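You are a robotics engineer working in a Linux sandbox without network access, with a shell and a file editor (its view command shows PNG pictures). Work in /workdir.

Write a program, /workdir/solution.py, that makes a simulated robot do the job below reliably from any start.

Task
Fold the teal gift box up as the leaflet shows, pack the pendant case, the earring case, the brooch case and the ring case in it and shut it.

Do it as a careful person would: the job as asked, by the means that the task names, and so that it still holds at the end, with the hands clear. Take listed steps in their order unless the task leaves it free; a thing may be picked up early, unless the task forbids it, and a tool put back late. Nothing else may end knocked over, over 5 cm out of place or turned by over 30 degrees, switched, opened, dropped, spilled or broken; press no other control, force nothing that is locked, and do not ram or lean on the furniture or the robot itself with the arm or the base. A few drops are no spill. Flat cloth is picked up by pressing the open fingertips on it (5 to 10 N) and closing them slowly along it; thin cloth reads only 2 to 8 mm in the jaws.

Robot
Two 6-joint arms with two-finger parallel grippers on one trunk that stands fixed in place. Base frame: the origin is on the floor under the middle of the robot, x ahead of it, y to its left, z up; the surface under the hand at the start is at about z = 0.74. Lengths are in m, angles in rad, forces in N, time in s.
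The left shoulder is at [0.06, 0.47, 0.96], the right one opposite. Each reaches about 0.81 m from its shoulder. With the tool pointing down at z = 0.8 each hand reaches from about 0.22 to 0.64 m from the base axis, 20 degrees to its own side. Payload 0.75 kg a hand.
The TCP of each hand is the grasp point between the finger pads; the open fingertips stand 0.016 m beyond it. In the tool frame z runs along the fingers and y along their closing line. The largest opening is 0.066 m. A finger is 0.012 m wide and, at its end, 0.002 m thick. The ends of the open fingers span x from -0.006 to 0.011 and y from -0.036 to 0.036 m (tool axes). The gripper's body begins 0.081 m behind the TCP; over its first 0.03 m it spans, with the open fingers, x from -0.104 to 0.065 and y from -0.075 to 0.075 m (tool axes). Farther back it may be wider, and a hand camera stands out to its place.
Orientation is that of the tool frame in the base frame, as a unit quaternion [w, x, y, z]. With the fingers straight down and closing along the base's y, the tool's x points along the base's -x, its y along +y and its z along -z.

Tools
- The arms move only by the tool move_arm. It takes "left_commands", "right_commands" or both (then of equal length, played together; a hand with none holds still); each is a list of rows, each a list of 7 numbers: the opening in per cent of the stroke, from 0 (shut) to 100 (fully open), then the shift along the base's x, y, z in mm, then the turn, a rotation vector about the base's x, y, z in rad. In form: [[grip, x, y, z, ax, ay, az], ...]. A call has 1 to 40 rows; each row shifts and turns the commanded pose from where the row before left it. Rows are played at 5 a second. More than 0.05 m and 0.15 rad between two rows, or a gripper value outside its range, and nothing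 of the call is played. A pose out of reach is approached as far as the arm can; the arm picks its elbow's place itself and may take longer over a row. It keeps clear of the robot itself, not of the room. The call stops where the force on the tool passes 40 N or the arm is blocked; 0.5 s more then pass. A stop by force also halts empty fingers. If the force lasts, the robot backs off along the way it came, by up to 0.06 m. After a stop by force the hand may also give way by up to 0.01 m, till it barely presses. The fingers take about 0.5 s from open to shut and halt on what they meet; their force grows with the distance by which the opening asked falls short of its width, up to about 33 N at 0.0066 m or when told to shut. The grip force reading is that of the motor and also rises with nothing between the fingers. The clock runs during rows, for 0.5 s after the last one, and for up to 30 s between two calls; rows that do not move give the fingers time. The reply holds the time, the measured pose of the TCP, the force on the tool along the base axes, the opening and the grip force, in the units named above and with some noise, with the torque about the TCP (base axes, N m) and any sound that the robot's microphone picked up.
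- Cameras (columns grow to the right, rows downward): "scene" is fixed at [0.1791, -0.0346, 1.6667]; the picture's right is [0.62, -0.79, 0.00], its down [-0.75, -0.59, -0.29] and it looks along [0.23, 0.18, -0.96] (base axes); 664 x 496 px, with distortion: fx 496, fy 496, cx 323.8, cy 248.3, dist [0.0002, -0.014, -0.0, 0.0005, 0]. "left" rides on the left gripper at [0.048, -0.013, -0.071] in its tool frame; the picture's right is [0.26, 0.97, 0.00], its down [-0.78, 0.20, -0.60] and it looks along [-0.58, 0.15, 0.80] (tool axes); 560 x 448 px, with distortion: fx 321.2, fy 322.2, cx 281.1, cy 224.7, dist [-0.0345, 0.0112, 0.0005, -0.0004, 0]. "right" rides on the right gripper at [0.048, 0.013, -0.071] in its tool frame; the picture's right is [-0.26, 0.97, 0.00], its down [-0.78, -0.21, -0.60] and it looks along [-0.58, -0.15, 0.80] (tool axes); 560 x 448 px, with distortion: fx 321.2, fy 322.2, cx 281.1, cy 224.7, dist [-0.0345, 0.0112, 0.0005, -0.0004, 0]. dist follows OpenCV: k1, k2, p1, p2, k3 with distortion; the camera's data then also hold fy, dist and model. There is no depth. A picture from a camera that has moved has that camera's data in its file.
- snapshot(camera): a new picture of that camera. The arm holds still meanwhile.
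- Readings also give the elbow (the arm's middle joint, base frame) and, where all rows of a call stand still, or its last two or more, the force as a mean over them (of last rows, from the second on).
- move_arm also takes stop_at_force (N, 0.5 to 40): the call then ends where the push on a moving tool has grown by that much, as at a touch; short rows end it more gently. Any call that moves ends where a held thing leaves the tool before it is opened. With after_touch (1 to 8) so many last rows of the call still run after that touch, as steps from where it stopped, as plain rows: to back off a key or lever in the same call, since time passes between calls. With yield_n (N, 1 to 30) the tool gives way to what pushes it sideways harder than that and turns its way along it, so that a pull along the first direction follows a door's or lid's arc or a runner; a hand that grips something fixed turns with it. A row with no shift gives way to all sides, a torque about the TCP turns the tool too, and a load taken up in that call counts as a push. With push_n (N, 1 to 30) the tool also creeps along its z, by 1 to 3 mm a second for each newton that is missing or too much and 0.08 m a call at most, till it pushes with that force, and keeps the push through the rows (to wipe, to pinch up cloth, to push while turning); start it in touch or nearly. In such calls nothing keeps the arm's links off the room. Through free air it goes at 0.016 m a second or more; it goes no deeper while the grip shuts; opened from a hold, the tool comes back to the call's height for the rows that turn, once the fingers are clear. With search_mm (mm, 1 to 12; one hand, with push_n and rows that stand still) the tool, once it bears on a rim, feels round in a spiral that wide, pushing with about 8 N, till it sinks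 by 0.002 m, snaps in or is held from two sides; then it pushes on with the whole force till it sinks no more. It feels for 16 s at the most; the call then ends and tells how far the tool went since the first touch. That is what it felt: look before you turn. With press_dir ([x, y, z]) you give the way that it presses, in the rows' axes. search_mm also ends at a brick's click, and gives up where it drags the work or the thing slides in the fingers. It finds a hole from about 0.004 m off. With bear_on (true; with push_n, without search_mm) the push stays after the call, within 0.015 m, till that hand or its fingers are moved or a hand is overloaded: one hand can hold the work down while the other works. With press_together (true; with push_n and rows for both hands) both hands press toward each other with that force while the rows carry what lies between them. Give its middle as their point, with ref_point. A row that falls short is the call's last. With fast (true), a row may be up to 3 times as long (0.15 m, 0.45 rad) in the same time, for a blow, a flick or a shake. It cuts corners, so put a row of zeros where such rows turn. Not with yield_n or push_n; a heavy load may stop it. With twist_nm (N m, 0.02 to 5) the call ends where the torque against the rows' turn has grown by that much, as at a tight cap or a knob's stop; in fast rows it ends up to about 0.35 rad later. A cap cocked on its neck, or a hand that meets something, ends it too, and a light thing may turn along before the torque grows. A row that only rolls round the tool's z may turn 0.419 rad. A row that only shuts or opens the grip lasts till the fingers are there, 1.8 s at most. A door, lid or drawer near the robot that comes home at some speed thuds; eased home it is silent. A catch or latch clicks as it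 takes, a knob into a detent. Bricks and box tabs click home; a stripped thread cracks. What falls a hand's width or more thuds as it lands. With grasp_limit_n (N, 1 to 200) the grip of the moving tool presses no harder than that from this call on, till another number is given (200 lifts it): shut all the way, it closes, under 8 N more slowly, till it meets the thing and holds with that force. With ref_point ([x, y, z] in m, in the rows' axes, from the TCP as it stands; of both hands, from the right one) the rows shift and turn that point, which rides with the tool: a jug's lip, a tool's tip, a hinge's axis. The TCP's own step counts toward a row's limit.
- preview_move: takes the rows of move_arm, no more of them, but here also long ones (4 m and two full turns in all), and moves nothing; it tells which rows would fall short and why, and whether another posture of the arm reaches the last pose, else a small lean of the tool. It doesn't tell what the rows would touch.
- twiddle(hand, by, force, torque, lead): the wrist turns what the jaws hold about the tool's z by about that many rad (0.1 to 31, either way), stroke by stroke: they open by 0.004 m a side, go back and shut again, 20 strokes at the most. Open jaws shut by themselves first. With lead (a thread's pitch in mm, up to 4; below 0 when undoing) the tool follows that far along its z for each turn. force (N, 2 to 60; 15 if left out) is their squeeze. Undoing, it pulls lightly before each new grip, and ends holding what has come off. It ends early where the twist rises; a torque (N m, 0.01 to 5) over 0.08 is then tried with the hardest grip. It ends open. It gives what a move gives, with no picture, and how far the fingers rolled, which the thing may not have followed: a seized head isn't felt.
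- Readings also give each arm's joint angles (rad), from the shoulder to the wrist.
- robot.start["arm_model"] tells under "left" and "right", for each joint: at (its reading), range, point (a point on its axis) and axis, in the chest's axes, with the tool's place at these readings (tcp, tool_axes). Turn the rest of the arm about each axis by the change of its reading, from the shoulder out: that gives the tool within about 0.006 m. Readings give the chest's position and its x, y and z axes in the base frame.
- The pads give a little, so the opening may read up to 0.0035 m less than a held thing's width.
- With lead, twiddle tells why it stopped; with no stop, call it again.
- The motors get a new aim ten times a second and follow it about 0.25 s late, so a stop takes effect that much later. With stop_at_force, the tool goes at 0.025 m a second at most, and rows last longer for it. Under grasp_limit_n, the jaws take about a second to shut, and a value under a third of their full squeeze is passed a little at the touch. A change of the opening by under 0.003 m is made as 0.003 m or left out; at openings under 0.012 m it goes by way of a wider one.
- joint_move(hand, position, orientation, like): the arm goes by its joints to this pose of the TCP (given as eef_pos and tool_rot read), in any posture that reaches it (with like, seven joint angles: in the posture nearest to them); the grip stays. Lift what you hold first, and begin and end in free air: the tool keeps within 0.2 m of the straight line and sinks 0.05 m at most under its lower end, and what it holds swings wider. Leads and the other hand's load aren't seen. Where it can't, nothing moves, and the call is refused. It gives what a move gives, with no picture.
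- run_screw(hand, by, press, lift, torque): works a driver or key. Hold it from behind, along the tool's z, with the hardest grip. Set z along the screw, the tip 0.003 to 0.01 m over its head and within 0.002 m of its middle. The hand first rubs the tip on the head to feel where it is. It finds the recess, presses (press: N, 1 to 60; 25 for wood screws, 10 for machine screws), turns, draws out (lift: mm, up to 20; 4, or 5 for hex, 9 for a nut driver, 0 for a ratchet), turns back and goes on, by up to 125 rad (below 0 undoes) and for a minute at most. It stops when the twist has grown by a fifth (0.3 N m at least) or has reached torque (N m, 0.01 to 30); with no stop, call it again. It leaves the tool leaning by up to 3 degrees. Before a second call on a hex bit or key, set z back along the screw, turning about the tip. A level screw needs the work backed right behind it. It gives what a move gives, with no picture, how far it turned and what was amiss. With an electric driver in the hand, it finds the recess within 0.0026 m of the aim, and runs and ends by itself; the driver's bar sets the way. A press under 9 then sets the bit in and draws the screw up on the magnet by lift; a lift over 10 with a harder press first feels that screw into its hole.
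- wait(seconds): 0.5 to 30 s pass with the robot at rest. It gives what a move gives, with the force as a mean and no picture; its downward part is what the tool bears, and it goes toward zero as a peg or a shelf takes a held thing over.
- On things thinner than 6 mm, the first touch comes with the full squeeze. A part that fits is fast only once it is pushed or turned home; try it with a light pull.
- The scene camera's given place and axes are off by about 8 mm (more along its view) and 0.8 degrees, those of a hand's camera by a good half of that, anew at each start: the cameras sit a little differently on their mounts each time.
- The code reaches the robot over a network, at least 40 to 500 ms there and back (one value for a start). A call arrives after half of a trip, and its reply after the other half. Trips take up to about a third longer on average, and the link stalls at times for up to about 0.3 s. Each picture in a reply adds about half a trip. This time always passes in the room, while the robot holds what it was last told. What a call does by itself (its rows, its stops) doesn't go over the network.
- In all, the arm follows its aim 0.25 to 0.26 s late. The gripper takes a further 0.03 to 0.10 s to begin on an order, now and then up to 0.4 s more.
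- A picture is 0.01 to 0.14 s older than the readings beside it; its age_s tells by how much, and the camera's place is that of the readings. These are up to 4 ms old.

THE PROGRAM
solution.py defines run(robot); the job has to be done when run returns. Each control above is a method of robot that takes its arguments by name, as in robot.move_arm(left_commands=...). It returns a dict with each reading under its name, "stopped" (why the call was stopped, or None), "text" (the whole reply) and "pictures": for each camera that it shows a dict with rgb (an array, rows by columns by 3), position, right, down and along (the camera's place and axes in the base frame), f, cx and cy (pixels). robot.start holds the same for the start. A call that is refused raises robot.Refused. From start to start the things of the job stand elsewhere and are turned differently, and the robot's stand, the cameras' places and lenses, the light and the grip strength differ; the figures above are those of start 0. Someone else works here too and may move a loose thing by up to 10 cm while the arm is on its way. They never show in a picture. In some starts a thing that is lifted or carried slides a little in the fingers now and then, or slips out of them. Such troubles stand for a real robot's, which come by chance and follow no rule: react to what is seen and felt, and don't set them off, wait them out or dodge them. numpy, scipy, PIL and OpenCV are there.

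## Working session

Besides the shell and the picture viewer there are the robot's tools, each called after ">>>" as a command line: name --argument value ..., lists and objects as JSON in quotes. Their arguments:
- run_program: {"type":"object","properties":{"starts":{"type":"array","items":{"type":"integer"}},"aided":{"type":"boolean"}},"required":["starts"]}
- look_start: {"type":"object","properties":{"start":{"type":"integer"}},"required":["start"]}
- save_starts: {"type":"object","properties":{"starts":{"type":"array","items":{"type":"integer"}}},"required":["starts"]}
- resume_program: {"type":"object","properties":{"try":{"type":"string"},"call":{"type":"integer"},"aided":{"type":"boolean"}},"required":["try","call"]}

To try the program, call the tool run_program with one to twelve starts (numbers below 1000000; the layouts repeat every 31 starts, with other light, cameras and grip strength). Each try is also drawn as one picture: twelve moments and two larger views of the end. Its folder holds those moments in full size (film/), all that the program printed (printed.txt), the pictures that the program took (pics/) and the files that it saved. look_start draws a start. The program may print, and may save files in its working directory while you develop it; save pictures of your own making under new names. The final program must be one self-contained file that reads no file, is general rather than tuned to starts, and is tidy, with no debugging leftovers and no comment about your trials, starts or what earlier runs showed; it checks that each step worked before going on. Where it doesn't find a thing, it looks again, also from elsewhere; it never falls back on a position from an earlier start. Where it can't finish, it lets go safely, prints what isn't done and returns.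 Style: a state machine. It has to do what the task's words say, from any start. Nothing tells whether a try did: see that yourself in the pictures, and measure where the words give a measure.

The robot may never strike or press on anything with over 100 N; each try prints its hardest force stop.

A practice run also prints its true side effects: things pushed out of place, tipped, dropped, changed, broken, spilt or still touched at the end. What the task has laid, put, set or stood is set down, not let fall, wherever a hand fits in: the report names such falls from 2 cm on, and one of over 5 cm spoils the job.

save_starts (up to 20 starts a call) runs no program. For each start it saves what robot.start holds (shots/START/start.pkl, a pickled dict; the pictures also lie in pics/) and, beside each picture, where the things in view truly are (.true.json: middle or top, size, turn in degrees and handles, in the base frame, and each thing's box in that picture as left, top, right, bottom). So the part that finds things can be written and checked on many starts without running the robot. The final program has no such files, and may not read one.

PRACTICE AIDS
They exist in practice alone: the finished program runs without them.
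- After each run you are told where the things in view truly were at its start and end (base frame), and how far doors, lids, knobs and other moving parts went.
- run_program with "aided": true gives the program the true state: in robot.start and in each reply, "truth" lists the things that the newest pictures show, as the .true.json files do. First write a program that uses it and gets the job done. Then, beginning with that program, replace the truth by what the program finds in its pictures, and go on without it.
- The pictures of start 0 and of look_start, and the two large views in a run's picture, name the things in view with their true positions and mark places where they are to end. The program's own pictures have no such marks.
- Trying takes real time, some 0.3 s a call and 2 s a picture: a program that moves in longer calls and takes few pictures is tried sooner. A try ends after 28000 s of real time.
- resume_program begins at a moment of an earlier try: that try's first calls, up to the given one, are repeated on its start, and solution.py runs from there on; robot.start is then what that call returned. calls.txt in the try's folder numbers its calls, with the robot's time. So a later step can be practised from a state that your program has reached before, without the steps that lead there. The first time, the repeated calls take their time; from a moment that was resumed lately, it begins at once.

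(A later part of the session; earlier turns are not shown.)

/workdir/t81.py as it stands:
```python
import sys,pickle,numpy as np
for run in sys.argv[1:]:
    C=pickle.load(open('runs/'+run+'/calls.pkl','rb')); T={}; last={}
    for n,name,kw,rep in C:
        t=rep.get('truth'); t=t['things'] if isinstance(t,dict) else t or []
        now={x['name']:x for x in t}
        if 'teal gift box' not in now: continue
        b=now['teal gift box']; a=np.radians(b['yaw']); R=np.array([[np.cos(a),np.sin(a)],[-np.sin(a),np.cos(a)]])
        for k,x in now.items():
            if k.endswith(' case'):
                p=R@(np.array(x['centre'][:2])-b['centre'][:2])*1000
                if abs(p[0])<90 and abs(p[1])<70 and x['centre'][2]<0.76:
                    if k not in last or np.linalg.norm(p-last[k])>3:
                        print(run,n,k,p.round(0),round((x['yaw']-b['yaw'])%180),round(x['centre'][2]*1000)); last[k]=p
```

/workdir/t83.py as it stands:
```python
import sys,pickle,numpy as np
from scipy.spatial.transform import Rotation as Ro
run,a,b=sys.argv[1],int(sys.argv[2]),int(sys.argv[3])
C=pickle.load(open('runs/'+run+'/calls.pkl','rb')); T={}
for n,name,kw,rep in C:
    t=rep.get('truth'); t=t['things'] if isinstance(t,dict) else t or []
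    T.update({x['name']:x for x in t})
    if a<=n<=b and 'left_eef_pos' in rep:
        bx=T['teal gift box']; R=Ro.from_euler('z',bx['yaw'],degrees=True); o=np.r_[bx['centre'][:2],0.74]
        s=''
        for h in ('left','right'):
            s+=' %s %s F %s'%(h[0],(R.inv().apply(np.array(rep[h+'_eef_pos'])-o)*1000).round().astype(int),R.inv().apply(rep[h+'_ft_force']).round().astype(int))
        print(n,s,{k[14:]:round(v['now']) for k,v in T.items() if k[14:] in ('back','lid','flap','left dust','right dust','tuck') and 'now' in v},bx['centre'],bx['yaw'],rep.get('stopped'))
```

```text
truly, at the end (base frame, m): teal gift box inside top [0.344, 0.06, 0.743], turned -23.0 degrees; polishing cloth middle [0.508, -0.397, 0.756], its own corners [[0.424, -0.363, 0.741], [0.404, -0.445, 0.742], [0.574, -0.395, 0.741], [0.545, -0.272, 0.741]], 32% lying open; folded work t-shirt middle [0.473, 0.594, 0.769], turned -88.0 degrees; folded work t-shirt middle [0.479, 0.588, 0.749], turned -90.0 degrees; teal gift box left back ear middle [0.31, 0.142, 0.761], turned to 89.3 degrees (shut 90.0, open 0.0); teal gift box back wall middle [0.37, 0.12, 0.762], turned to 87.1 degrees (shut 90.0, open 0.0); teal gift box left lid wing middle [0.271, 0.095, 0.764], turned to 94.3 degrees (shut 90.0, open 0.0); teal gift box left side middle [0.264, 0.093, 0.762], turned to 89.7 degrees (shut 90.0, open 0.0); order tray middle [0.509, -0.138, 0.744], turned -25.0 degrees; teal gift box lid middle [0.346, 0.065, 0.779], turned to 95.4 degrees (shut 90.0, open 0.0); teal gift box right lid wing middle [0.418, 0.032, 0.764], turned to 100.3 degrees (shut 90.0, open 0.0); teal gift box right side middle [0.422, 0.024, 0.762], turned to 91.8 degrees (shut 90.0, open 0.0); teal gift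 box wall top middle [0.318, 0.0, 0.782], turned to 82.3 degrees (shut 90.0, open 0.0); teal gift box lid flap middle [0.321, 0.008, 0.76], turned to 84.1 degrees (shut 90.0, open 0.0); teal gift box front wall middle [0.317, -0.003, 0.762], turned to 89.3 degrees (shut 90.0, open 0.0); teal gift box inner wall middle [0.319, 0.003, 0.763], turned to 96.6 degrees (shut 90.0, open 0.0)
truly, parts that move: teal gift box front wall turns from 90 (shut) to 0 (open) degrees: -0 at the start, -2 to 90.7 on the way, 89.3 at the end; teal gift box right side turns from 90 (shut) to 0 (open) degrees: 0 at the start, 0 to 143.4 on the way, 91.8 at the end; teal gift box right front ear turns from 90 (shut) to 0 (open) degrees: 0 at the start, -20.7 to 147.9 on the way, 89.5 at the end; teal gift box back wall turns from 90 (shut) to 0 (open) degrees: -0 at the start, -1.2 to 90.6 on the way, 87.1 at the end; teal gift box right back ear turns from 90 (shut) to 0 (open) degrees: 0 at the start, -20.6 to 147.8 on the way, 89.4 at the end; teal gift box left side turns from 90 (shut) to 0 (open) degrees: 0 at the start, 0 to 142.8 on the way, 89.7 at the end; teal gift box left front ear turns from 90 (shut) to 0 (open) degrees: 0 at the start, -13.7 to 151.5 on the way, 89.5 at the end; teal gift box left back ear turns from 90 (shut) to 0 (open) degrees: 0 at the start, -14 to 151.3 on the way, 89.3 at the end
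The box is folded, packed and shut.

start 60: the program ran to its end; ended at 1468 s after 674 calls; force stops 0; side effects: none; picture: runs/088_start60/film.png
truly, at the start (base frame, m): teal gift box middle [0.405, 0.148, 0.741], turned -66.0 degrees; pendant case middle [0.403, -0.123, 0.752], turned -80.0 degrees; teal gift box inside top [0.407, 0.148, 0.743], turned -66.0 degrees; earring case middle [0.412, -0.205, 0.752], turned -90.0 degrees; brooch case middle [0.483, -0.115, 0.752], turned -87.0 degrees; ring case middle [0.491, -0.197, 0.752], turned -76.0 degrees; teal gift box front wall middle [0.326, 0.113, 0.741], turned to -0.0 degrees (shut 90.0, open 0.0); teal gift box wall top middle [0.305, 0.104, 0.741], turned to -0.0 degrees (shut 90.0, open 0.0); teal gift box inner wall middle [0.283, 0.094, 0.741], turned to 0.0 degrees (shut 90.0, open 0.0); teal gift box right front ear middle [0.367, 0.015, 0.741], turned to -0.0 degrees (shut 90.0, open 0.0); teal gift box left front ear middle [0.282, 0.21, 0.741], turned to -0.0 degrees (shut 90.0, open 0.0); teal gift box right side middle [0.448, 0.05, 0.741], turned to 0.0 degrees (shut 90.0, open 0.0); teal gift box left side middle [0.363, 0.245, 0.741], turned to 0.0 degrees (shut 90.0, open 0.0); order tray middle [0.447, -0.159, 0.744], turned -84.0 degrees; teal gift box back wall middle [0.485, 0.183, 0.741], turned to -0.0 degrees (shut 90.0, open 0.0); teal gift box right back ear middle [0.527, 0.085, 0.741], turned to 0.0 degrees (shut 90.0, open 0.0)
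truly, at the end (base frame, m): polishing cloth middle [0.508, -0.397, 0.756], its own corners [[0.424, -0.363, 0.741], [0.404, -0.445, 0.742], [0.574, -0.395, 0.741], [0.545, -0.272, 0.741]], 32% lying open; folded work t-shirt middle [0.473, 0.595, 0.769], turned -88.0 degrees; folded work t-shirt middle [0.479, 0.588, 0.749], turned -91.0 degrees; teal gift box left back ear middle [0.348, 0.159, 0.761], turned to 89.3 degrees (shut 90.0, open 0.0); teal gift box left lid wing middle [0.295, 0.128, 0.764], turned to 95.7 degrees (shut 90.0, open 0.0); order tray middle [0.447, -0.159, 0.744], turned -84.0 degrees; teal gift box left side middle [0.287, 0.128, 0.762], turned to 89.6 degrees (shut 90.0, open 0.0); teal gift box back wall middle [0.397, 0.118, 0.762], turned to 87.0 degrees (shut 90.0, open 0.0); teal gift box lid middle [0.355, 0.074, 0.779], turned to 95.1 degrees (shut 90.0, open 0.0); teal gift box wall top middle [0.307, 0.023, 0.782], turned to 82.1 degrees (shut 90.0, open 0.0); teal gift box inner wall middle [0.31, 0.025, 0.763], turned to 96.8 degrees (shut 90.0, open 0.0); teal gift box front wall middle [0.305, 0.02, 0.762], turned to 89.3 degrees (shut 90.0, open 0.0)
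truly, parts that move: teal gift box front wall turns from 90 (shut) to 0 (open) degrees: -0 at the start, -1.3 to 90.8 on the way, 89.3 at the end; teal gift box wall top turns from 90 (shut) to 0 (open) degrees: -0 at the start, -0.4 to 83.8 on the way, 82.1 at the end; teal gift box inner wall turns from 90 (shut) to 0 (open) degrees: 0 at the start, -0.9 to 128.8 on the way, 96.8 at the end; teal gift box right front ear turns from 90 (shut) to 0 (open) degrees: -0 at the start, -24.3 to 147.2 on the way, 89.5 at the end; teal gift box left front ear turns from 90 (shut) to 0 (open) degrees: -0 at the start, -4.4 to 150.5 on the way, 89.5 at the end; teal gift box right side turns from 90 (shut) to 0 (open) degrees: 0 at the start, 0 to 144.8 on the way, 90.1 at the end; teal gift box left side turns from 90 (shut) to 0 (open) degrees: 0 at the start, 0 to 137.8 on the way, 89.6 at the end; teal gift box back wall turns from 90 (shut) to 0 (open) degrees: -0 at the start, -1.5 to 90.6 on the way, 87 at the end
The box is folded, packed and shut.

start 42: the program ran to its end; ended at 1688 s after 698 calls; force stops 0; side effects: none; picture: runs/088_start42/film.png
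truly, at the start (base frame, m): teal gift box middle [0.374, 0.157, 0.741], turned -64.0 degrees; pendant case middle [0.552, -0.129, 0.752], turned 177.0 degrees; teal gift box inside top [0.375, 0.157, 0.743], turned -64.0 degrees; earring case middle [0.471, -0.118, 0.752], turned 167.0 degrees; brooch case middle [0.542, -0.208, 0.752], turned 170.0 degrees; ring case middle [0.46, -0.198, 0.752], turned -179.0 degrees; teal gift box right front ear middle [0.342, 0.022, 0.741], turned to -0.0 degrees (shut 90.0, open 0.0); teal gift box front wall middle [0.296, 0.118, 0.741], turned to -0.0 degrees (shut 90.0, open 0.0); teal gift box right side middle [0.421, 0.061, 0.741], turned to 0.0 degrees (shut 90.0, open 0.0); teal gift box wall top middle [0.275, 0.108, 0.741], turned to -0.0 degrees (shut 90.0, open 0.0); teal gift box inner wall middle [0.254, 0.097, 0.741], turned to -0.0 degrees (shut 90.0, open 0.0); teal gift box right back ear middle [0.498, 0.099, 0.741], turned to 0.0 degrees (shut 90.0, open 0.0); teal gift box back wall middle [0.452, 0.195, 0.741], turned to -0.0 degrees (shut 90.0, open 0.0); teal gift box left front ear middle [0.248, 0.213, 0.741], turned to -0.0 degrees (shut 90.0, open 0.0); teal gift box left side middle [0.327, 0.252, 0.741], turned to 0.0 degrees (shut 90.0, open 0.0); teal gift box left back ear middle [0.404, 0.29, 0.741], turned to 0.0 degrees (shut 90.0, open 0.0)
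truly, at the end (base frame, m): teal gift box middle [0.319, 0.057, 0.741], turned 4.0 degrees; teal gift box inside top [0.319, 0.058, 0.743], turned 4.0 degrees; polishing cloth middle [0.508, -0.397, 0.756], its own corners [[0.424, -0.363, 0.741], [0.404, -0.445, 0.742], [0.574, -0.395, 0.741], [0.545, -0.272, 0.741]], 32% lying open; folded work t-shirt middle [0.472, 0.591, 0.769], turned -89.0 degrees; folded work t-shirt middle [0.478, 0.583, 0.749], turned -91.0 degrees; teal gift box back wall middle [0.315, 0.124, 0.762], turned to 87.0 degrees (shut 90.0, open 0.0); teal gift box left back ear middle [0.252, 0.116, 0.761], turned to 89.3 degrees (shut 90.0, open 0.0); order tray middle [0.507, -0.163, 0.744], turned 173.0 degrees; teal gift box lid middle [0.319, 0.064, 0.78], turned to 94.3 degrees (shut 90.0, open 0.0); teal gift box right lid wing middle [0.399, 0.067, 0.765], turned to 96.5 degrees (shut 90.0, open 0.0); teal gift box left lid wing middle [0.24, 0.056, 0.766], turned to 100.5 degrees (shut 90.0, open 0.0); teal gift box right side middle [0.406, 0.062, 0.762], turned to 89.6 degrees (shut 90.0, open 0.0); teal gift box left side middle [0.233, 0.051, 0.762], turned to 90.1 degrees (shut 90.0, open 0.0); teal gift box wall top middle [0.323, -0.007, 0.782], turned to 85.0 degrees (shut 90.0, open 0.0); teal gift box front wall middle [0.324, -0.01, 0.762], turned to 89.3 degrees (shut 90.0, open 0.0); teal gift box inner wall middle [0.323, -0.003, 0.762], turned to 93.9 degrees (shut 90.0, open 0.0)
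truly, parts that move: teal gift box right front ear turns from 90 (shut) to 0 (open) degrees: -0 at the start, -17.9 to 148.2 on the way, 89.5 at the end; teal gift box front wall turns from 90 (shut) to 0 (open) degrees: -0 at the start, -1 to 90.7 on the way, 89.3 at the end; teal gift box right side turns from 90 (shut) to 0 (open) degrees: 0 at the start, 0 to 142.4 on the way, 89.6 at the end; teal gift box wall top turns from 90 (shut) to 0 (open) degrees: -0 at the start, -0.4 to 86.6 on the way, 85 at the end; teal gift box inner wall turns from 90 (shut) to 0 (open) degrees: -0 at the start, -1 to 125.6 on the way, 93.9 at the end; teal gift box right back ear turns from 90 (shut) to 0 (open) degrees: 0 at the start, -17.9 to 150.5 on the way, 89.3 at the end; teal gift box back wall turns from 90 (shut) to 0 (open) degrees: -0 at the start, -0.4 to 90.6 on the way, 87 at the end; teal gift box left front ear turns from 90 (shut) to 0 (open) degrees: -0 at the start, -7.5 to 151.9 on the way, 89.5 at the end
The box is folded, packed and shut.

start 81: the program ran to its end; ended at 811 s after 351 calls; force stops 1, the hardest at 42 N; side effects: none; picture: runs/088_start81/film.png
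truly, at the start (base frame, m): teal gift box middle [0.336, 0.251, 0.741], turned -78.0 degrees; pendant case middle [0.365, 0.015, 0.752], turned -141.0 degrees; teal gift box inside top [0.338, 0.252, 0.743], turned -78.0 degrees; earring case middle [0.298, -0.032, 0.752], turned -151.0 degrees; brooch case middle [0.412, -0.05, 0.752], turned -148.0 degrees; ring case middle [0.345, -0.097, 0.752], turned -137.0 degrees; teal gift box left back ear middle [0.398, 0.374, 0.741], turned to 0.0 degrees (shut 90.0, open 0.0); teal gift box left side middle [0.314, 0.356, 0.741], turned to 0.0 degrees (shut 90.0, open 0.0); teal gift box back wall middle [0.421, 0.27, 0.741], turned to -0.0 degrees (shut 90.0, open 0.0); teal gift box left lid wing middle [0.483, 0.382, 0.741], turned to 0.0 degrees (shut 90.0, open 0.0); teal gift box lid middle [0.501, 0.287, 0.741], turned to -0.0 degrees (shut 90.0, open 0.0); teal gift box left front ear middle [0.228, 0.337, 0.741], turned to -0.0 degrees (shut 90.0, open 0.0); teal gift box front wall middle [0.252, 0.233, 0.741], turned to -0.0 degrees (shut 90.0, open 0.0); teal gift box right back ear middle [0.443, 0.166, 0.741], turned to 0.0 degrees (shut 90.0, open 0.0); teal gift box wall top middle [0.229, 0.228, 0.741], turned to -0.0 degrees (shut 90.0, open 0.0); order tray middle [0.356, -0.04, 0.744], turned -145.0 degrees
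truly, at the end (base frame, m): teal gift box middle [0.464, 0.277, 0.741], turned -43.0 degrees; pendant case middle [0.365, 0.015, 0.752], turned -141.0 degrees; earring case middle [0.298, -0.032, 0.752], turned -151.0 degrees; ring case middle [0.345, -0.097, 0.752], turned -137.0 degrees; teal gift box left side middle [0.399, 0.337, 0.762], turned to 83.0 degrees (shut 90.0, open 0.0); teal gift box left back ear middle [0.459, 0.369, 0.764], turned to 87.1 degrees (shut 90.0, open 0.0); teal gift box left front ear middle [0.337, 0.274, 0.761], turned to -6.3 degrees (shut 90.0, open 0.0); polishing cloth middle [0.408, -0.297, 0.756], its own corners [[0.324, -0.263, 0.741], [0.304, -0.345, 0.742], [0.474, -0.295, 0.741], [0.445, -0.172, 0.741]], 32% lying open; teal gift box left lid wing middle [0.508, 0.469, 0.742], turned to 0.6 degrees (shut 90.0, open 0.0); teal gift box back wall middle [0.523, 0.341, 0.741], turned to 0.0 degrees (shut 90.0, open 0.0); teal gift box front wall middle [0.405, 0.213, 0.742], turned to 0.1 degrees (shut 90.0, open 0.0); teal gift box wall top middle [0.39, 0.196, 0.742], turned to -0.3 degrees (shut 90.0, open 0.0); teal gift box inner wall middle [0.374, 0.179, 0.742], turned to 0.2 degrees (shut 90.0, open 0.0); folded work t-shirt middle [0.372, 0.691, 0.769], turned -89.0 degrees; teal gift box lid middle [0.578, 0.401, 0.742], turned to 0.0 degrees (shut 90.0, open 0.0); teal gift box right front ear middle [0.468, 0.186, 0.764], turned to 86.5 degrees (shut 90.0, open 0.0)
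truly, parts that move: teal gift box left back ear turns from 90 (shut) to 0 (open) degrees: 0 at the start, -19.7 to 151.7 on the way, 87.1 at the end; teal gift box left side turns from 90 (shut) to 0 (open) degrees: 0 at the start, 0 to 143 on the way, 83 at the end; teal gift box back wall turns from 90 (shut) to 0 (open) degrees: -0 at the start, -0.3 to 0.3 on the way, 0 at the end; teal gift box left lid wing turns from 90 (shut) to 0 (open) degrees: 0 at the start, 0 to 0.6 on the way, 0.6 at the end; teal gift box lid turns from 90 (shut) to 0 (open) degrees: -0 at the start, -0.2 to 0.3 on the way, 0 at the end; teal gift box left front ear turns from 90 (shut) to 0 (open) degrees: -0 at the start, -19.7 to -0 on the way, -6.3 at the end; teal gift box front wall turns from 90 (shut) to 0 (open) degrees: -0 at the start, -1.9 to 0.6 on the way, 0.1 at the end; teal gift box right back ear turns from 90 (shut) to 0 (open) degrees: 0 at the start, -16.3 to 148 on the way, 80 at the end
Not done: folding the box, packing the pendant case, packing the earring case, packing the brooch case, packing the ring case, seeing the lid shut (the box cannot be brought into reach).

start 69: the program ran to its end; ended at 1574 s after 710 calls; force stops 1, the hardest at 40 N; side effects: none; picture: runs/088_start69/film.png
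truly, at the start (base frame, m): teal gift box middle [0.387, 0.136, 0.741], turned -75.0 degrees; pendant case middle [0.421, -0.134, 0.752], turned 131.0 degrees; teal gift box inside top [0.389, 0.137, 0.743], turned -75.0 degrees; earring case middle [0.371, -0.068, 0.752], turned 121.0 degrees; brooch case middle [0.357, -0.182, 0.752], turned 124.0 degrees; ring case middle [0.308, -0.117, 0.752], turned 135.0 degrees; teal gift box front wall middle [0.304, 0.114, 0.741], turned to -0.0 degrees (shut 90.0, open 0.0); teal gift box wall top middle [0.281, 0.108, 0.741], turned to -0.0 degrees (shut 90.0, open 0.0); teal gift box inner wall middle [0.259, 0.102, 0.741], turned to 0.0 degrees (shut 90.0, open 0.0); teal gift box right front ear middle [0.33, 0.011, 0.741], turned to -0.0 degrees (shut 90.0, open 0.0); teal gift box right side middle [0.415, 0.033, 0.741], turned to 0.0 degrees (shut 90.0, open 0.0); teal gift box left front ear middle [0.275, 0.216, 0.741], turned to -0.0 degrees (shut 90.0, open 0.0); teal gift box left side middle [0.36, 0.239, 0.741], turned to 0.0 degrees (shut 90.0, open 0.0); teal gift box back wall middle [0.471, 0.159, 0.741], turned to -0.0 degrees (shut 90.0, open 0.0); order tray middle [0.365, -0.126, 0.744], turned 127.0 degrees; teal gift box right back ear middle [0.498, 0.056, 0.741], turned to 0.0 degrees (shut 90.0, open 0.0)
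truly, at the end (base frame, m): teal gift box middle [0.306, 0.091, 0.741], turned 2.0 degrees; teal gift box inside top [0.306, 0.092, 0.743], turned 2.0 degrees; polishing cloth middle [0.458, -0.397, 0.756], its own corners [[0.374, -0.363, 0.741], [0.354, -0.445, 0.742], [0.524, -0.395, 0.741], [0.495, -0.272, 0.741]], 32% lying open; folded work t-shirt middle [0.422, 0.591, 0.769], turned -89.0 degrees; folded work t-shirt middle [0.428, 0.583, 0.749], turned -91.0 degrees; teal gift box back wall middle [0.304, 0.159, 0.762], turned to 86.4 degrees (shut 90.0, open 0.0); teal gift box left back ear middle [0.24, 0.152, 0.762], turned to 89.2 degrees (shut 90.0, open 0.0); order tray middle [0.365, -0.127, 0.744], turned 127.0 degrees; teal gift box lid middle [0.306, 0.098, 0.787], turned to 88.8 degrees (shut 90.0, open 0.0); teal gift box right lid wing middle [0.386, 0.098, 0.772], turned to 100.2 degrees (shut 90.0, open 0.0); teal gift box right side middle [0.393, 0.094, 0.762], turned to 90.6 degrees (shut 90.0, open 0.0); teal gift box left lid wing middle [0.226, 0.092, 0.772], turned to 95.9 degrees (shut 90.0, open 0.0); teal gift box left side middle [0.219, 0.087, 0.762], turned to 88.5 degrees (shut 90.0, open 0.0); teal gift box lid flap middle [0.308, 0.036, 0.776], turned to 89.0 degrees (shut 90.0, open 0.0); teal gift box wall top middle [0.309, 0.027, 0.782], turned to 82.8 degrees (shut 90.0, open 0.0); teal gift box inner wall middle [0.309, 0.031, 0.763], turned to 96.1 degrees (shut 90.0, open 0.0)
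truly, parts that move: teal gift box front wall turns from 90 (shut) to 0 (open) degrees: -0 at the start, -1.7 to 90.7 on the way, 89.3 at the end; teal gift box wall top turns from 90 (shut) to 0 (open) degrees: -0 at the start, -0.2 to 83.4 on the way, 82.8 at the end; teal gift box inner wall turns from 90 (shut) to 0 (open) degrees: 0 at the start, -1.1 to 122.7 on the way, 96.1 at the end; teal gift box right front ear turns from 90 (shut) to 0 (open) degrees: -0 at the start, -20 to 147.2 on the way, 89.5 at the end; teal gift box right side turns from 90 (shut) to 0 (open) degrees: 0 at the start, 0 to 143.2 on the way, 90.6 at the end; teal gift box left front ear turns from 90 (shut) to 0 (open) degrees: -0 at the start, -5.7 to 153.2 on the way, 89.5 at the end; teal gift box left side turns from 90 (shut) to 0 (open) degrees: 0 at the start, 0 to 138.6 on the way, 88.5 at the end; teal gift box back wall turns from 90 (shut) to 0 (open) degrees: -0 at the start, -0.4 to 90.7 on the way, 86.4 at the end
The box is folded, packed and shut.

start 96: the program ran to its end; ended at 2003 s after 937 calls; force stops 0; side effects: none; picture: runs/088_start96/film.png
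truly, at the start (base frame, m): teal gift box middle [0.394, 0.233, 0.741], turned -92.0 degrees; pendant case middle [0.526, 0.015, 0.752], turned 174.0 degrees; teal gift box inside top [0.395, 0.233, 0.743], turned -92.0 degrees; earring case middle [0.445, 0.029, 0.752], turned 164.0 degrees; brooch case middle [0.512, -0.064, 0.752], turned 167.0 degrees; ring case middle [0.431, -0.05, 0.752], turned 178.0 degrees; teal gift box back wall middle [0.48, 0.23, 0.741], turned to -0.0 degrees (shut 90.0, open 0.0); teal gift box left side middle [0.398, 0.34, 0.741], turned to 0.0 degrees (shut 90.0, open 0.0); teal gift box left back ear middle [0.484, 0.336, 0.741], turned to 0.0 degrees (shut 90.0, open 0.0); teal gift box front wall middle [0.307, 0.237, 0.741], turned to -0.0 degrees (shut 90.0, open 0.0); teal gift box lid middle [0.562, 0.227, 0.741], turned to -0.0 degrees (shut 90.0, open 0.0); teal gift box right side middle [0.389, 0.127, 0.741], turned to 0.0 degrees (shut 90.0, open 0.0); teal gift box right back ear middle [0.475, 0.124, 0.741], turned to 0.0 degrees (shut 90.0, open 0.0); teal gift box wall top middle [0.283, 0.238, 0.741], turned to -0.0 degrees (shut 90.0, open 0.0); teal gift box left front ear middle [0.31, 0.343, 0.741], turned to -0.0 degrees (shut 90.0, open 0.0); teal gift box left lid wing middle [0.568, 0.324, 0.741], turned to 0.0 degrees (shut 90.0, open 0.0)
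truly, at the end (base frame, m): teal gift box inside top [0.317, 0.156, 0.743], turned 9.0 degrees; polishing cloth middle [0.458, -0.297, 0.756], its own corners [[0.374, -0.263, 0.741], [0.354, -0.345, 0.742], [0.524, -0.295, 0.741], [0.495, -0.172, 0.741]], 32% lying open; teal gift box back wall middle [0.307, 0.221, 0.762], turned to 87.1 degrees (shut 90.0, open 0.0); teal gift box lid middle [0.316, 0.162, 0.779], turned to 95.5 degrees (shut 90.0, open 0.0); teal gift box right lid wing middle [0.395, 0.172, 0.764], turned to 100.0 degrees (shut 90.0, open 0.0); teal gift box right side middle [0.403, 0.168, 0.762], turned to 90.2 degrees (shut 90.0, open 0.0); folded work t-shirt middle [0.422, 0.691, 0.769], turned -89.0 degrees; folded work t-shirt middle [0.428, 0.683, 0.749], turned -91.0 degrees; teal gift box left side middle [0.232, 0.141, 0.762], turned to 89.7 degrees (shut 90.0, open 0.0); teal gift box wall top middle [0.327, 0.092, 0.782], turned to 85.6 degrees (shut 90.0, open 0.0); teal gift box lid flap middle [0.326, 0.1, 0.76], turned to 83.9 degrees (shut 90.0, open 0.0); teal gift box inner wall middle [0.327, 0.096, 0.762], turned to 93.4 degrees (shut 90.0, open 0.0); teal gift box front wall middle [0.328, 0.089, 0.762], turned to 89.3 degrees (shut 90.0, open 0.0)
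truly, parts that move: teal gift box back wall turns from 90 (shut) to 0 (open) degrees: -0 at the start, -0.7 to 90.6 on the way, 87.1 at the end; teal gift box left side turns from 90 (shut) to 0 (open) degrees: 0 at the start, 0 to 140.5 on the way, 89.7 at the end; teal gift box left back ear turns from 90 (shut) to 0 (open) degrees: 0 at the start, -9.2 to 150.4 on the way, 89.3 at the end; teal gift box front wall turns from 90 (shut) to 0 (open) degrees: -0 at the start, -0.5 to 90.7 on the way, 89.3 at the end; teal gift box lid turns from 90 (shut) to 0 (open) degrees: -0 at the start, -0.6 to 95.5 on the way, 95.5 at the end; teal gift box right side turns from 90 (shut) to 0 (open) degrees: 0 at the start, 0 to 142.1 on the way, 90.2 at the end; teal gift box right back ear turns from 90 (shut) to 0 (open) degrees: 0 at the start, -17 to 146.9 on the way, 89.3 at the end; teal gift box wall top turns from 90 (shut) to 0 (open) degrees: -0 at the start, -0.3 to 86 on the way, 85.6 at the end
The box is folded, packed and shut.

start 63: the program ran to its end; ended at 1543 s after 708 calls; force stops 0; side effects: none; picture: runs/088_start63/film.png
truly, at the start (base frame, m): teal gift box middle [0.368, 0.103, 0.741], turned -71.0 degrees; pendant case middle [0.398, -0.228, 0.752], turned 25.0 degrees; teal gift box inside top [0.369, 0.104, 0.743], turned -71.0 degrees; earring case middle [0.474, -0.198, 0.752], turned 15.0 degrees; brooch case middle [0.369, -0.154, 0.752], turned 18.0 degrees; ring case middle [0.445, -0.124, 0.752], turned 29.0 degrees; teal gift box right side middle [0.403, 0.003, 0.741], turned to 0.0 degrees (shut 90.0, open 0.0); teal gift box front wall middle [0.286, 0.075, 0.741], turned to -0.0 degrees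 (shut 90.0, open 0.0); polishing cloth middle [0.458, -0.447, 0.756], its own corners [[0.374, -0.413, 0.741], [0.354, -0.495, 0.742], [0.524, -0.445, 0.741], [0.495, -0.322, 0.741]], 32% lying open; teal gift box right front ear middle [0.319, -0.026, 0.741], turned to -0.0 degrees (shut 90.0, open 0.0); teal gift box wall top middle [0.264, 0.067, 0.741], turned to -0.0 degrees (shut 90.0, open 0.0); teal gift box inner wall middle [0.242, 0.06, 0.741], turned to 0.0 degrees (shut 90.0, open 0.0); order tray middle [0.42, -0.176, 0.744], turned 21.0 degrees; teal gift box back wall middle [0.45, 0.132, 0.741], turned to -0.0 degrees (shut 90.0, open 0.0); teal gift box right back ear middle [0.484, 0.031, 0.741], turned to 0.0 degrees (shut 90.0, open 0.0); teal gift box left side middle [0.333, 0.204, 0.741], turned to 0.0 degrees (shut 90.0, open 0.0)
truly, at the end (base frame, m): teal gift box middle [0.372, 0.075, 0.741], turned -9.0 degrees; teal gift box inside top [0.373, 0.077, 0.743], turned -9.0 degrees; folded work t-shirt middle [0.423, 0.542, 0.769], turned -88.0 degrees; polishing cloth middle [0.458, -0.447, 0.756], its own corners [[0.374, -0.413, 0.741], [0.354, -0.495, 0.742], [0.524, -0.445, 0.741], [0.495, -0.322, 0.741]], 32% lying open; folded work t-shirt middle [0.429, 0.536, 0.749], turned -91.0 degrees; order tray middle [0.421, -0.176, 0.744], turned 21.0 degrees; teal gift box back wall middle [0.383, 0.142, 0.762], turned to 87.1 degrees (shut 90.0, open 0.0); teal gift box left lid wing middle [0.293, 0.093, 0.763], turned to 93.5 degrees (shut 90.0, open 0.0); teal gift box left side middle [0.287, 0.088, 0.762], turned to 89.7 degrees (shut 90.0, open 0.0); teal gift box lid middle [0.374, 0.082, 0.778], turned to 95.9 degrees (shut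 90.0, open 0.0); teal gift box right lid wing middle [0.452, 0.068, 0.763], turned to 99.9 degrees (shut 90.0, open 0.0); teal gift box right side middle [0.457, 0.062, 0.762], turned to 91.8 degrees (shut 90.0, open 0.0); teal gift box left front ear middle [0.302, 0.022, 0.762], turned to 89.5 degrees (shut 90.0, open 0.0); teal gift box lid flap middle [0.364, 0.02, 0.759], turned to 83.5 degrees (shut 90.0, open 0.0); teal gift box wall top middle [0.363, 0.012, 0.782], turned to 80.2 degrees (shut 90.0, open 0.0); teal gift box inner wall middle [0.363, 0.016, 0.763], turned to 98.7 degrees (shut 90.0, open 0.0)
truly, parts that move: teal gift box right side turns from 90 (shut) to 0 (open) degrees: 0 at the start, 0 to 142 on the way, 91.8 at the end; teal gift box front wall turns from 90 (shut) to 0 (open) degrees: -0 at the start, -2.3 to 90.7 on the way, 89.4 at the end; teal gift box right front ear turns from 90 (shut) to 0 (open) degrees: -0 at the start, -16.7 to 147.2 on the way, 89.5 at the end; teal gift box wall top turns from 90 (shut) to 0 (open) degrees: -0 at the start, -0.2 to 80.5 on the way, 80.2 at the end; teal gift box inner wall turns from 90 (shut) to 0 (open) degrees: 0 at the start, -1.3 to 122.7 on the way, 98.7 at the end; teal gift box back wall turns from 90 (shut) to 0 (open) degrees: -0 at the start, -1.5 to 90.6 on the way, 87.1 at the end; teal gift box right back ear turns from 90 (shut) to 0 (open) degrees: 0 at the start, -16.6 to 150.9 on the way, 89.4 at the end; teal gift box left side turns from 90 (shut) to 0 (open) degrees: 0 at the start, 0 to 144.1 on the way, 89.7 at the end
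The box is folded, packed and shut.
```

```bash
cd /workdir; for d in runs/088_start*; do echo $d $(grep ^END $d/log.txt | cut -c1-420 | sed 's/ Ls .*//'); done; grep -n "==\|PLAN\|TROUBLE\|GIVE\| ! " runs/088_start81/log.txt | cut -c1-200 | tail -n 62
```

```text
runs/088_start101 END 717 {'pack the brooch case': 2} ['the fingers missed the brooch case']
runs/088_start121 END 758 {'pack the earring case': 2} ['the box has moved']
runs/088_start39 END 785 {'pack the ring case': 3} ['the box has moved', 'the box has moved']
runs/088_start41 END 704 {} []
runs/088_start42 END 698 {} []
runs/088_start43 END 797 {'lift the right side': 3, 'lift the left wing': 3} ['the left hand was stopped: stopped in row 8 (left hand): the force on the tool passed its limit at 40 N (the readings are from after the stop); the commanded pose is now the measured one']
runs/088_start60 END 674 {} []
runs/088_start63 END 708 {} []
runs/088_start69 END 710 {'lift the right side': 2} ['the left hand was stopped: stopped in row 1 (left hand): the force on the tool passed its limit at 40 N (the readings are from after the stop); the commanded pose is now the measured one']
runs/088_start81 END 351 {'lift the left side': 2} ['the blank is not to be seen', 'the left hand was stopped: stopped in row 1 (left hand): the force on the tool passed its limit at 42 N (the readings are from after the stop); the commanded pose is now the measured one', 'the fingers missed the wall', 'the box cannot be brought into reach', 'the box cannot be brought into reach', 'the box cannot be brought into reach', 'the box cann
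runs/088_start90 END 804 {'pack the earring case': 2} ['the box has moved']
runs/088_start96 END 937 {'lift the inner': 2, 'lift the left wing': 2, 'pack the brooch case': 3, 'pack the ring case': 4} ['the box is not to be seen', 'the box is not to be seen', 'the box is not to be seen', 'the box is not to be seen', 'the box is not to be seen']
1:  2 TROUBLE the blank is not to be seen
32: 45 == choose edge=205 t=111 cpu=7 wall=07:37:06
33: 45 PLAN 0s lift the left side left 0.29 [0.035, 0.0, 1.0] []  
40:   ! 59 move_arm stopped in row 1 (left hand): the force on the tool passed its limit a
42: 60 TROUBLE the left hand was stopped: stopped in row 1 (left hand): the force on the tool passed its limit at 42 N (the readings are from after the stop); the commanded pose is now the measured on
47: 72 == choose edge=205 t=149 cpu=8 wall=07:38:00
48: 72 PLAN 0s lift the left side left 0.21 [0.035, 0.0, -1.0] []  
64: 95 == choose edge=205 t=198 cpu=9 wall=07:38:54
65: 95 PLAN 1s fold the left side up left 0.20 [2.601, 0.03, 0.559, 0.0, 1.0] [([68, -43, 16], [0.75, 5.76, 1.571])]  
73:112 == choose edge=205 t=238 cpu=11 wall=07:39:42
74:112 PLAN 0s lift the right side left 0.25 [0.0, -0.262, -1.0] []  
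89:133 == choose edge=205 t=280 cpu=12 wall=07:40:28
90:133 PLAN 1s fold the right side up right 0.08 [2.601, 0.03, 0.559, 0.524, -1.0] [([-54, 42, 19], [0.0, 0.0, 0.0])]  
99:155 == choose edge=205 t=328 cpu=14 wall=07:41:27
100:155 PLAN 9s fold the right back ear in left 0.29 [2.653, 0.0, -1.0] [([68, -137, 19], [0.384, 5.236, 1.571])] 3 [351.1 204.9 -51.9]
102:157 PLAN 8s fold the right back ear in left 0.29 [2.653, 0.0, -1.0] [([68, -137, 19], [0.384, 5.236, 1.571])] 3 [351.1 204.9 -51.9]
108:167 == choose edge=205 t=374 cpu=32 wall=07:42:47
109:167 PLAN 3s fold the left back ear in left 0.33 [2.653, 0.262, -1.0] [([68, -137, 19], [0.384, 5.236, 1.571])]  
119:188 == choose edge=205 t=430 cpu=36 wall=07:44:25
120:188 PLAN 3s fold the right back ear in left 0.35 [2.653, 0.0, -1.0] [([68, -137, 19], [0.384, 5.236, 1.571])]  
130:208 == choose edge=205 t=487 cpu=41 wall=07:46:09
131:208 PLAN 4s fold the right front ear in left 0.18 [2.653, 0.0, 1.0] [([-62, -140, 18], [0.384, 4.712, 0.0])] 6 [352.4 254.1  -1.2]
133:210 PLAN 4s fold the right front ear in left 0.18 [2.653, 0.0, 1.0] [([-62, -140, 18], [0.384, 4.712, 0.0])] 6 [352.4 254.1  -1.2]
139:219 == choose edge=205 t=519 cpu=49 wall=07:46:56
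140:219 PLAN 2s fold the right front ear in left 0.29 [2.653, 0.0, 1.0] [([-62, -140, 18], [0.384, 4.712, 0.0])]  
150:240 == choose edge=205 t=576 cpu=52 wall=07:48:33
151:240 PLAN 2s fold the left front ear in left 0.15 [2.653, 0.0, 1.0] [([61, -145, 16], [0.75, 4.189, 1.571])] 5 [426.9 244.9 -20.6]
153:242 PLAN 2s fold the left front ear in left 0.15 [2.653, 0.0, 1.0] [([61, -145, 16], [0.75, 4.189, 1.571])] 5 [426.9 244.9 -20.6]
159:252 == choose edge=205 t=605 cpu=57 wall=07:49:12
160:252 PLAN 2s fold the left front ear in left 0.19 [2.653, 0.0, 1.0] [([61, -145, 16], [0.75, 4.189, 1.571])] 1 [426.  259.4 -20.1]
162:254 PLAN 2s fold the left front ear in left 0.19 [2.653, 0.0, 1.0] [([61, -145, 16], [0.75, 4.189, 1.571])] 1 [426.  259.4 -20.1]
168:264 == choose edge=205 t=629 cpu=63 wall=07:49:51
169:264 PLAN 2s fold the left front ear in left 0.17 [2.653, 0.0, 1.0] [([61, -145, 16], [0.75, 4.189, 1.571])] 3 [468.1 245.2 -30.3]
171:266 PLAN 2s fold the left front ear in left 0.17 [2.653, 0.0, 1.0] [([61, -145, 16], [0.75, 4.189, 1.571])] 3 [468.1 245.2 -30.3]
177:275 == choose edge=205 t=656 cpu=68 wall=07:50:33
178:275 PLAN 2s fold the left front ear in left 0.15 [2.653, 0.0, 1.0] [([66, -144, 16], [0.75, 4.712, 1.571])] 2 [465.4 277.4 -40.2]
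180:277 PLAN 2s fold the left front ear in left 0.15 [2.653, 0.0, 1.0] [([66, -144, 16], [0.75, 4.712, 1.571])] 2 [465.4 277.4 -40.2]
186:286 == choose edge=205 t=682 cpu=73 wall=07:51:41
187:286 PLAN 2s fold the left front ear in left 0.18 [2.653, 0.0, 1.0] [([58, -144, 16], [0.75, 4.712, 4.712])] 2 [475.4 247.7 -42.1]
189:288 PLAN 2s fold the left front ear in left 0.22 [2.653, 0.0, 1.0] [([64, -139, 21], [0.75, 5.236, 3.142])] 3 [467.  202.6 -77.2]
195:296 TROUBLE the fingers missed the wall
201:310 == choose edge=205 t=726 cpu=81 wall=07:52:55
202:310 PLAN 2s fold the left front ear in left 0.19 [2.653, 0.0, 1.0] [([64, -139, 21], [0.75, 5.236, 3.142])] 3 [462.8 229.2 -72.4]
204:311 PLAN 2s fold the left front ear in left 0.19 [2.653, 0.0, 1.0] [([64, -139, 21], [0.75, 5.236, 3.142])] 3 [462.8 229.2 -72.4]
205:311 TROUBLE the box cannot be brought into reach
208:318 == choose edge=205 t=741 cpu=87 wall=07:53:23
209:318 PLAN 2s fold the left front ear in left 0.19 [2.653, 0.0, 1.0] [([64, -139, 21], [0.75, 5.236, 3.142])] 3 [461.9 229.3 -72.5]
211:320 PLAN 2s fold the left front ear in left 0.19 [2.653, 0.0, 1.0] [([64, -139, 21], [0.75, 5.236, 3.142])] 3 [461.9 229.3 -72.5]
212:320 TROUBLE the box cannot be brought into reach
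215:327 == choose edge=205 t=760 cpu=93 wall=07:53:55
216:327 PLAN 2s fold the left front ear in left 0.19 [2.653, 0.0, 1.0] [([64, -139, 21], [0.75, 5.236, 3.142])] 3 [461.9 229.  -72.6]
218:329 PLAN 2s fold the left front ear in left 0.19 [2.653, 0.0, 1.0] [([64, -139, 21], [0.75, 5.236, 3.142])] 3 [461.9 229.  -72.6]
219:329 TROUBLE the box cannot be brought into reach
222:336 == choose edge=205 t=778 cpu=99 wall=07:54:28
223:336 PLAN 2s fold the left front ear in left 0.19 [2.653, 0.0, 1.0] [([64, -139, 21], [0.75, 5.236, 3.142])] 3 [461.8 229.  -72.6]
225:338 PLAN 2s fold the left front ear in left 0.19 [2.653, 0.0, 1.0] [([64, -139, 21], [0.75, 5.236, 3.142])] 3 [461.8 229.  -72.6]
226:338 TROUBLE the box cannot be brought into reach
229:345 == choose edge=205 t=797 cpu=105 wall=07:55:01
230:345 PLAN 2s fold the left front ear in left 0.19 [2.653, 0.0, 1.0] [([64, -139, 21], [0.75, 5.236, 3.142])] 3 [461.7 229.1 -72.6]
232:347 PLAN 2s fold the left front ear in left 0.19 [2.653, 0.0, 1.0] [([64, -139, 21], [0.75, 5.236, 3.142])] 3 [461.7 229.1 -72.6]
233:347 GIVE UP the box cannot be brought into reach
```

```bash
cd /workdir; awk '/PLAN.*shut/{f=1} f' runs/088_start69/log.txt | cut -c1-230 | tail -n 42
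```

```text
670 PLAN 0s shut the lid left 0.33 [0.0, 0.489, 0.262, 1.0] [([-3, -64, 54], [0.0, 0.803, 0.0, 1.0])]  
673  look r ok 82/104 B 314 93 y3.8   | T 306 92 741 y4 t0 bk 27 lid -2? flap 60 Lw 96? Rw 100? 
680   f [0, 28, 60] r [ -6 -53  41] miss [ 1.2 -0.4 -2. ] F [-1 -1 17] w 0.0 | T 306 92 741 y4 t0 bk 27 lid -2? flap 60 Lw 96? Rw 100?
681   bear 22.0 r [ -6 -53  41] miss [ 1.2 -0.4 -2.1] F [-3 -2 19] w 0.0 | T 306 92 741 y4 t0 bk 27 lid -2? flap 60 Lw 96? Rw 100?
683   f [50, 90, 60] l [ 1 49 71] miss [ 0.6 -1.   2.2] F [-3  2  4] w 63.2 | T 306 92 741 y4 t0 bk 91 lid 47 flap 60 Lw 96 Rw 100
684   f r [-10 -95  76] miss [-3.3 -2.1 -2.6] F [ 3  4 -3] w 0.0 | T 306 89 741 y3 t0 bk 91 lid 46 flap 60 Lw 96 Rw 100
685   f [66, 90, 60] l [ 0 40 56] miss [ 0.4 -0.7  1.7] F [-2  3  3] w 63.2 | T 306 89 741 y3 t0 bk 91 lid 62 flap 60 Lw 96 Rw 100
686  look r ok 39/39 B 314 89 y3.0   | T 306 89 741 y3 t0 bk 91 lid 63 flap 60 Lw 96 Rw 100 
687   f r [  1 -65  91] miss [ 0.6 -2.1 -1.3] F [-4 -4  1] w 0.0 | T 306 89 741 y3 t0 bk 91 lid 63 flap 60 Lw 96 Rw 100
691   both r [  1 -61  86] miss [ 0.7 -1.5 -1.7] F [-2 -5  2] w 0.0 | T 306 89 741 y3 t0 bk 91 lid 64 flap 66 Lw 96 Rw 100
692   both r [  1 -58  82] miss [ 1.2 -0.5 -1.7] F [-4 -7  2] w 0.0 | T 307 89 741 y3 t0 bk 90 lid 65 flap 76 Lw 96 Rw 100
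693   both r [  0 -56  79] miss [ 0.4 -0.1 -0.8] F [-3 -6  3] w 0.0 | T 306 91 741 y3 t0 bk 88 lid 68 flap 75 Lw 96 Rw 100
694   both r [  0 -54  76] miss [ 0.1  0.4 -0.6] F [-3 -7  4] w 0.0 | T 306 91 741 y3 t0 bk 88 lid 69 flap 85 Lw 96 Rw 100
695   both r [  0 -50  76] miss [-0.2  1.7  1. ] F [-2 -8  3] w 0.0 | T 306 92 741 y3 t0 bk 87 lid 69 flap 96 Lw 96 Rw 100
696   both r [  0 -47  74] miss [0.3 1.4 1.4] F [-2 -8  3] w 0.0 | T 306 92 742 y3 t0 bk 87 lid 69 flap 104 Lw 96 Rw 100
697   both r [ -2 -50  49] miss [-1.5  2.6  0.5] F [ 1 -1  1] w 0.0 | T 306 92 742 y3 t1 bk 90 lid 73 flap 112 Lw 96? Rw 100
698   both r [ -2 -52  43] miss [-2.2  0.2 -4.9] F [ 0 -2  0] w 0.0 | T 306 91 741 y2 t0 bk 91 lid 79 flap 112 Lw 96? Rw 100
699   both r [  1 -65  51] miss [ 1.2  1.1 -0.1] F [ 4  5 -2] w 0.0 | T 306 91 741 y2 t0 bk 86 lid 89 flap 89 Lw 96? Rw 100
700   f r [   2 -103   82] miss [ 1.8 -0.3 -1. ] F [ 3  4 -3] w 0.0 | T 306 91 741 y2 t0 bk 86 lid 89 flap 89 Lw 96? Rw 100
706  look l ok 119/137 B 314 91 y2.3 lid 94 bk 88 flap 87 ['lid 102(0,0) bk 90(18,0) flap 54(0,0)'] | T 306 91 741 y2 t0 bk 86? lid 89 flap 89 Lw 96 Rw 100 
709  look r ok 181/184 B 314 91 y2.2 lid 88 bk 87 flap 87 ['lid 87(0,0) bk 90(41,0) flap 72(0,0)'] | T 306 91 741 y2 t0 bk 86 lid 89 flap 89 Lw 96 Rw 100 
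709 == choose edge=205 t=1567 cpu=187 wall=08:14:18
END 710 {'lift the right side': 2} ['the left hand was stopped: stopped in row 1 (left hand): the force on the tool passed its limit at 40 N (the readings are from after the stop); the commanded pose is now the measured one'] Ls 8
```

```bash
cd /workdir; python3 t81.py 088_start69; awk '/PLAN.*pack the pend/{f=1} /PLAN.*shut/{f=0} f' runs/088_start69/log.txt | grep -v "case s\|==" | cut -c1-150 | tail -n 42; python3 t83.py 088_start69 697 704
```

```text
088_start69 574 pendant case [ 36. -37.] 0 751
088_start69 599 earring case [27. 25.] 2 752
088_start69 637 brooch case [-34. -24.] 179 752
088_start69 663 ring case [-30.  29.] 0 751
602   f [] l [30 24 62] miss [-0.7 -0.8  0.3] F [ 0  0 -3] w 41.7 | T 290 134 741 y-67 t0 
604  look l ok 69/88 B 296 136 y-66.1   | T 290 134 741 y-67 t0  
604  case l earr 1.00 [330.7 121.1 114.4] ([0.324, 0.119, 0.751], 115.0, 0)
606  look s ok 194/277 B 296 136 y-66.2   | T 290 134 741 y-67 t0  
606 PLAN 2s pack the brooch case right 0.10 [] [] 7 [311.4  90.6   3.8]
607  look s ok 196/276 B 296 136 y-66.3   | T 290 134 741 y-67 t0  
607 PLAN 2s pack the brooch case right 0.10 [] [] 7 [311.4  90.6   3.7]
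609  look l ok 127/150 B 297 133 y-66.8   | T 290 134 741 y-67 t0  
611   f [] l [86  0 23] miss [-0.2  0.   1.5] F [1 0 1] w 29.6 | T 290 134 741 y-67 t0 
612   grip 15 l [85 -1 20] miss [-1.1 -1.3 -1.6] F [5 2 7] w 2.0 | T 290 135 742 y-67 t0 
614   grip 200 l [74 79 22] miss [ 0.6  1.4 -0.1] F [1 0 0] w 30.0 | T 306 92 741 y4 t0 
617  look l ok 154/184 B 312 92 y3.8   | T 306 92 741 y4 t0  
619  look s ok 228/302 B 312 93 y3.8   | T 306 92 741 y4 t0  
619 PLAN 0s pack the brooch case right 0.30 [] []  
621  case r broo 1.00 [ 364.9 -182.6  124.6] ([0.358, -0.183, 0.752], 124.0, 0)
627   grip  r [  33 -279   11] miss [-0.8 -0.4 -0.7] F [ 0 -1  5] w 48.8 | T 306 92 741 y4 t0 
629  look r FAIL 0/0 B 312 93 y3.8   | T 306 92 741 y4 t0  
631  look r ok 26/26 B 312 93 y3.8   | T 306 92 741 y4 t0  
633   f [] r [-34 -22  59] miss [-2.  -0.9 -2.3] F [ 0 -1  1] w 48.8 | T 306 92 741 y4 t0 
637   f [] r [-31 -24   9] miss [ 0.7 -2.6 -2.5] F [-1 -3  5] w 48.8 | T 306 92 741 y4 t0 
639   grip  r [-32 -24   9] miss [ 0.5 -2.6 -2.6] F [-1  1 -1] w 55.8 | T 306 92 741 y4 t0 
640   f [] r [-32 -20  63] miss [0.3 0.8 2.1] F [-1 -1 -3] w 55.8 | T 306 92 741 y4 t0 
642  look r ok 241/265 B 312 93 y3.9   | T 306 92 741 y4 t0  
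642  case r broo 1.00 [280.2  66.1   4.4] ([0.274, 0.066, 0.751], 3.0, 0)
644  look s ok 231/302 B 312 93 y3.9   | T 306 92 741 y4 t0  
644 PLAN 0s pack the ring case left 0.32 [] []  
646  case l ring 0.76 [ 312.9 -117.4  134.9] ([0.308, -0.117, 0.752], 135.0, 0)
652   grip  l [ -13 -214   18] miss [ 0.1 -2.9  5.9] F [1 2 4] w 34.7 | T 306 92 741 y4 t0 
654  look l FAIL 0/2 B 312 93 y3.9   | T 306 92 741 y4 t0  
656  look l FAIL 9/23 B 312 93 y3.9   | T 306 92 741 y4 t0  
657  look s ok 41/54 B 312 93 y3.6   | T 306 92 741 y4 t0  
659   f [] l [-29  27  62] miss [ 1.   2.1 -0. ] F [-3  4  0] w 34.7 | T 306 92 741 y4 t0 
663   f [] l [-31  27  17] miss [-0.9  1.5  4.4] F [-1  4 12] w 34.7 | T 306 92 741 y4 t0 
665   grip  l [-31  27  12] miss [-1.2  1.7  0.1] F [-1  2  1] w 41.7 | T 306 92 741 y4 t0 
666   f [] l [-27  26  64] miss [2.3 1.3 1.4] F [-1  1 -2] w 41.7 | T 306 92 741 y4 t0 
668  look l ok 83/91 B 312 93 y3.6   | T 306 92 741 y4 t0  
668  case l ring 1.00 [280.3 119.    4. ] ([0.274, 0.119, 0.751], 4.0, 0)
668  case l broo 1.00 [280.1  66.6   4.1] ([0.274, 0.066, 0.751], 3.0, 0)
668  case l earr 0.92 [337.9 120.3   5.1] ([0.332, 0.12, 0.751], -175.0, 0)
668  case l pend 0.17 [337.5  84.1 104.8] ([0.345, 0.058, 0.751], -176.0, 0)
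670  look l ok 101/119 B 312 93 y3.7   | T 306 92 741 y4 t0  
670  case l pend 0.98 [350.3  58.7   5.1] ([0.345, 0.058, 0.751], -176.0, 0)
697  l [ 6 46 62] F [-4  7  1] r [  5 -63  60] F [ 1 -1  1] {'lid': 73} [0.306, 0.092, 0.742] 3.0 None
698  l [ 8 45 60] F [-3  7  6] r [  5 -65  54] F [ 0 -2  0] {'lid': 79} [0.306, 0.091, 0.741] 2.0 None
699  l [ 8 47 56] F [-3  2  4] r [  9 -77  62] F [ 3  5 -2] {'lid': 89} [0.306, 0.091, 0.741] 2.0 None
700  l [ 8 47 56] F [-2  2  4] r [  10 -115   93] F [ 3  4 -3] {'lid': 89} [0.306, 0.091, 0.741] 2.0 None
701  l [11 42 62] F [-7 11 22] r [   9 -115   94] F [ 2  5 -2] {'lid': 85} [0.306, 0.091, 0.741] 2.0 None
702  l [11 46 64] F [ 3 -7  0] r [   9 -114   94] F [ 2  2 -2] {'lid': 89} [0.306, 0.09, 0.741] 2.0 None
703  l [  4  94 118] F [ 3 -3 -2] r [   9 -116   94] F [ 2  2 -3] {'lid': 89} [0.306, 0.091, 0.741] 2.0 None
704  l [ 13 112 152] F [-1  0 -3] r [   9 -116   95] F [ 1  3 -2] {'lid': 89} [0.306, 0.091, 0.741] 2.0 None
```

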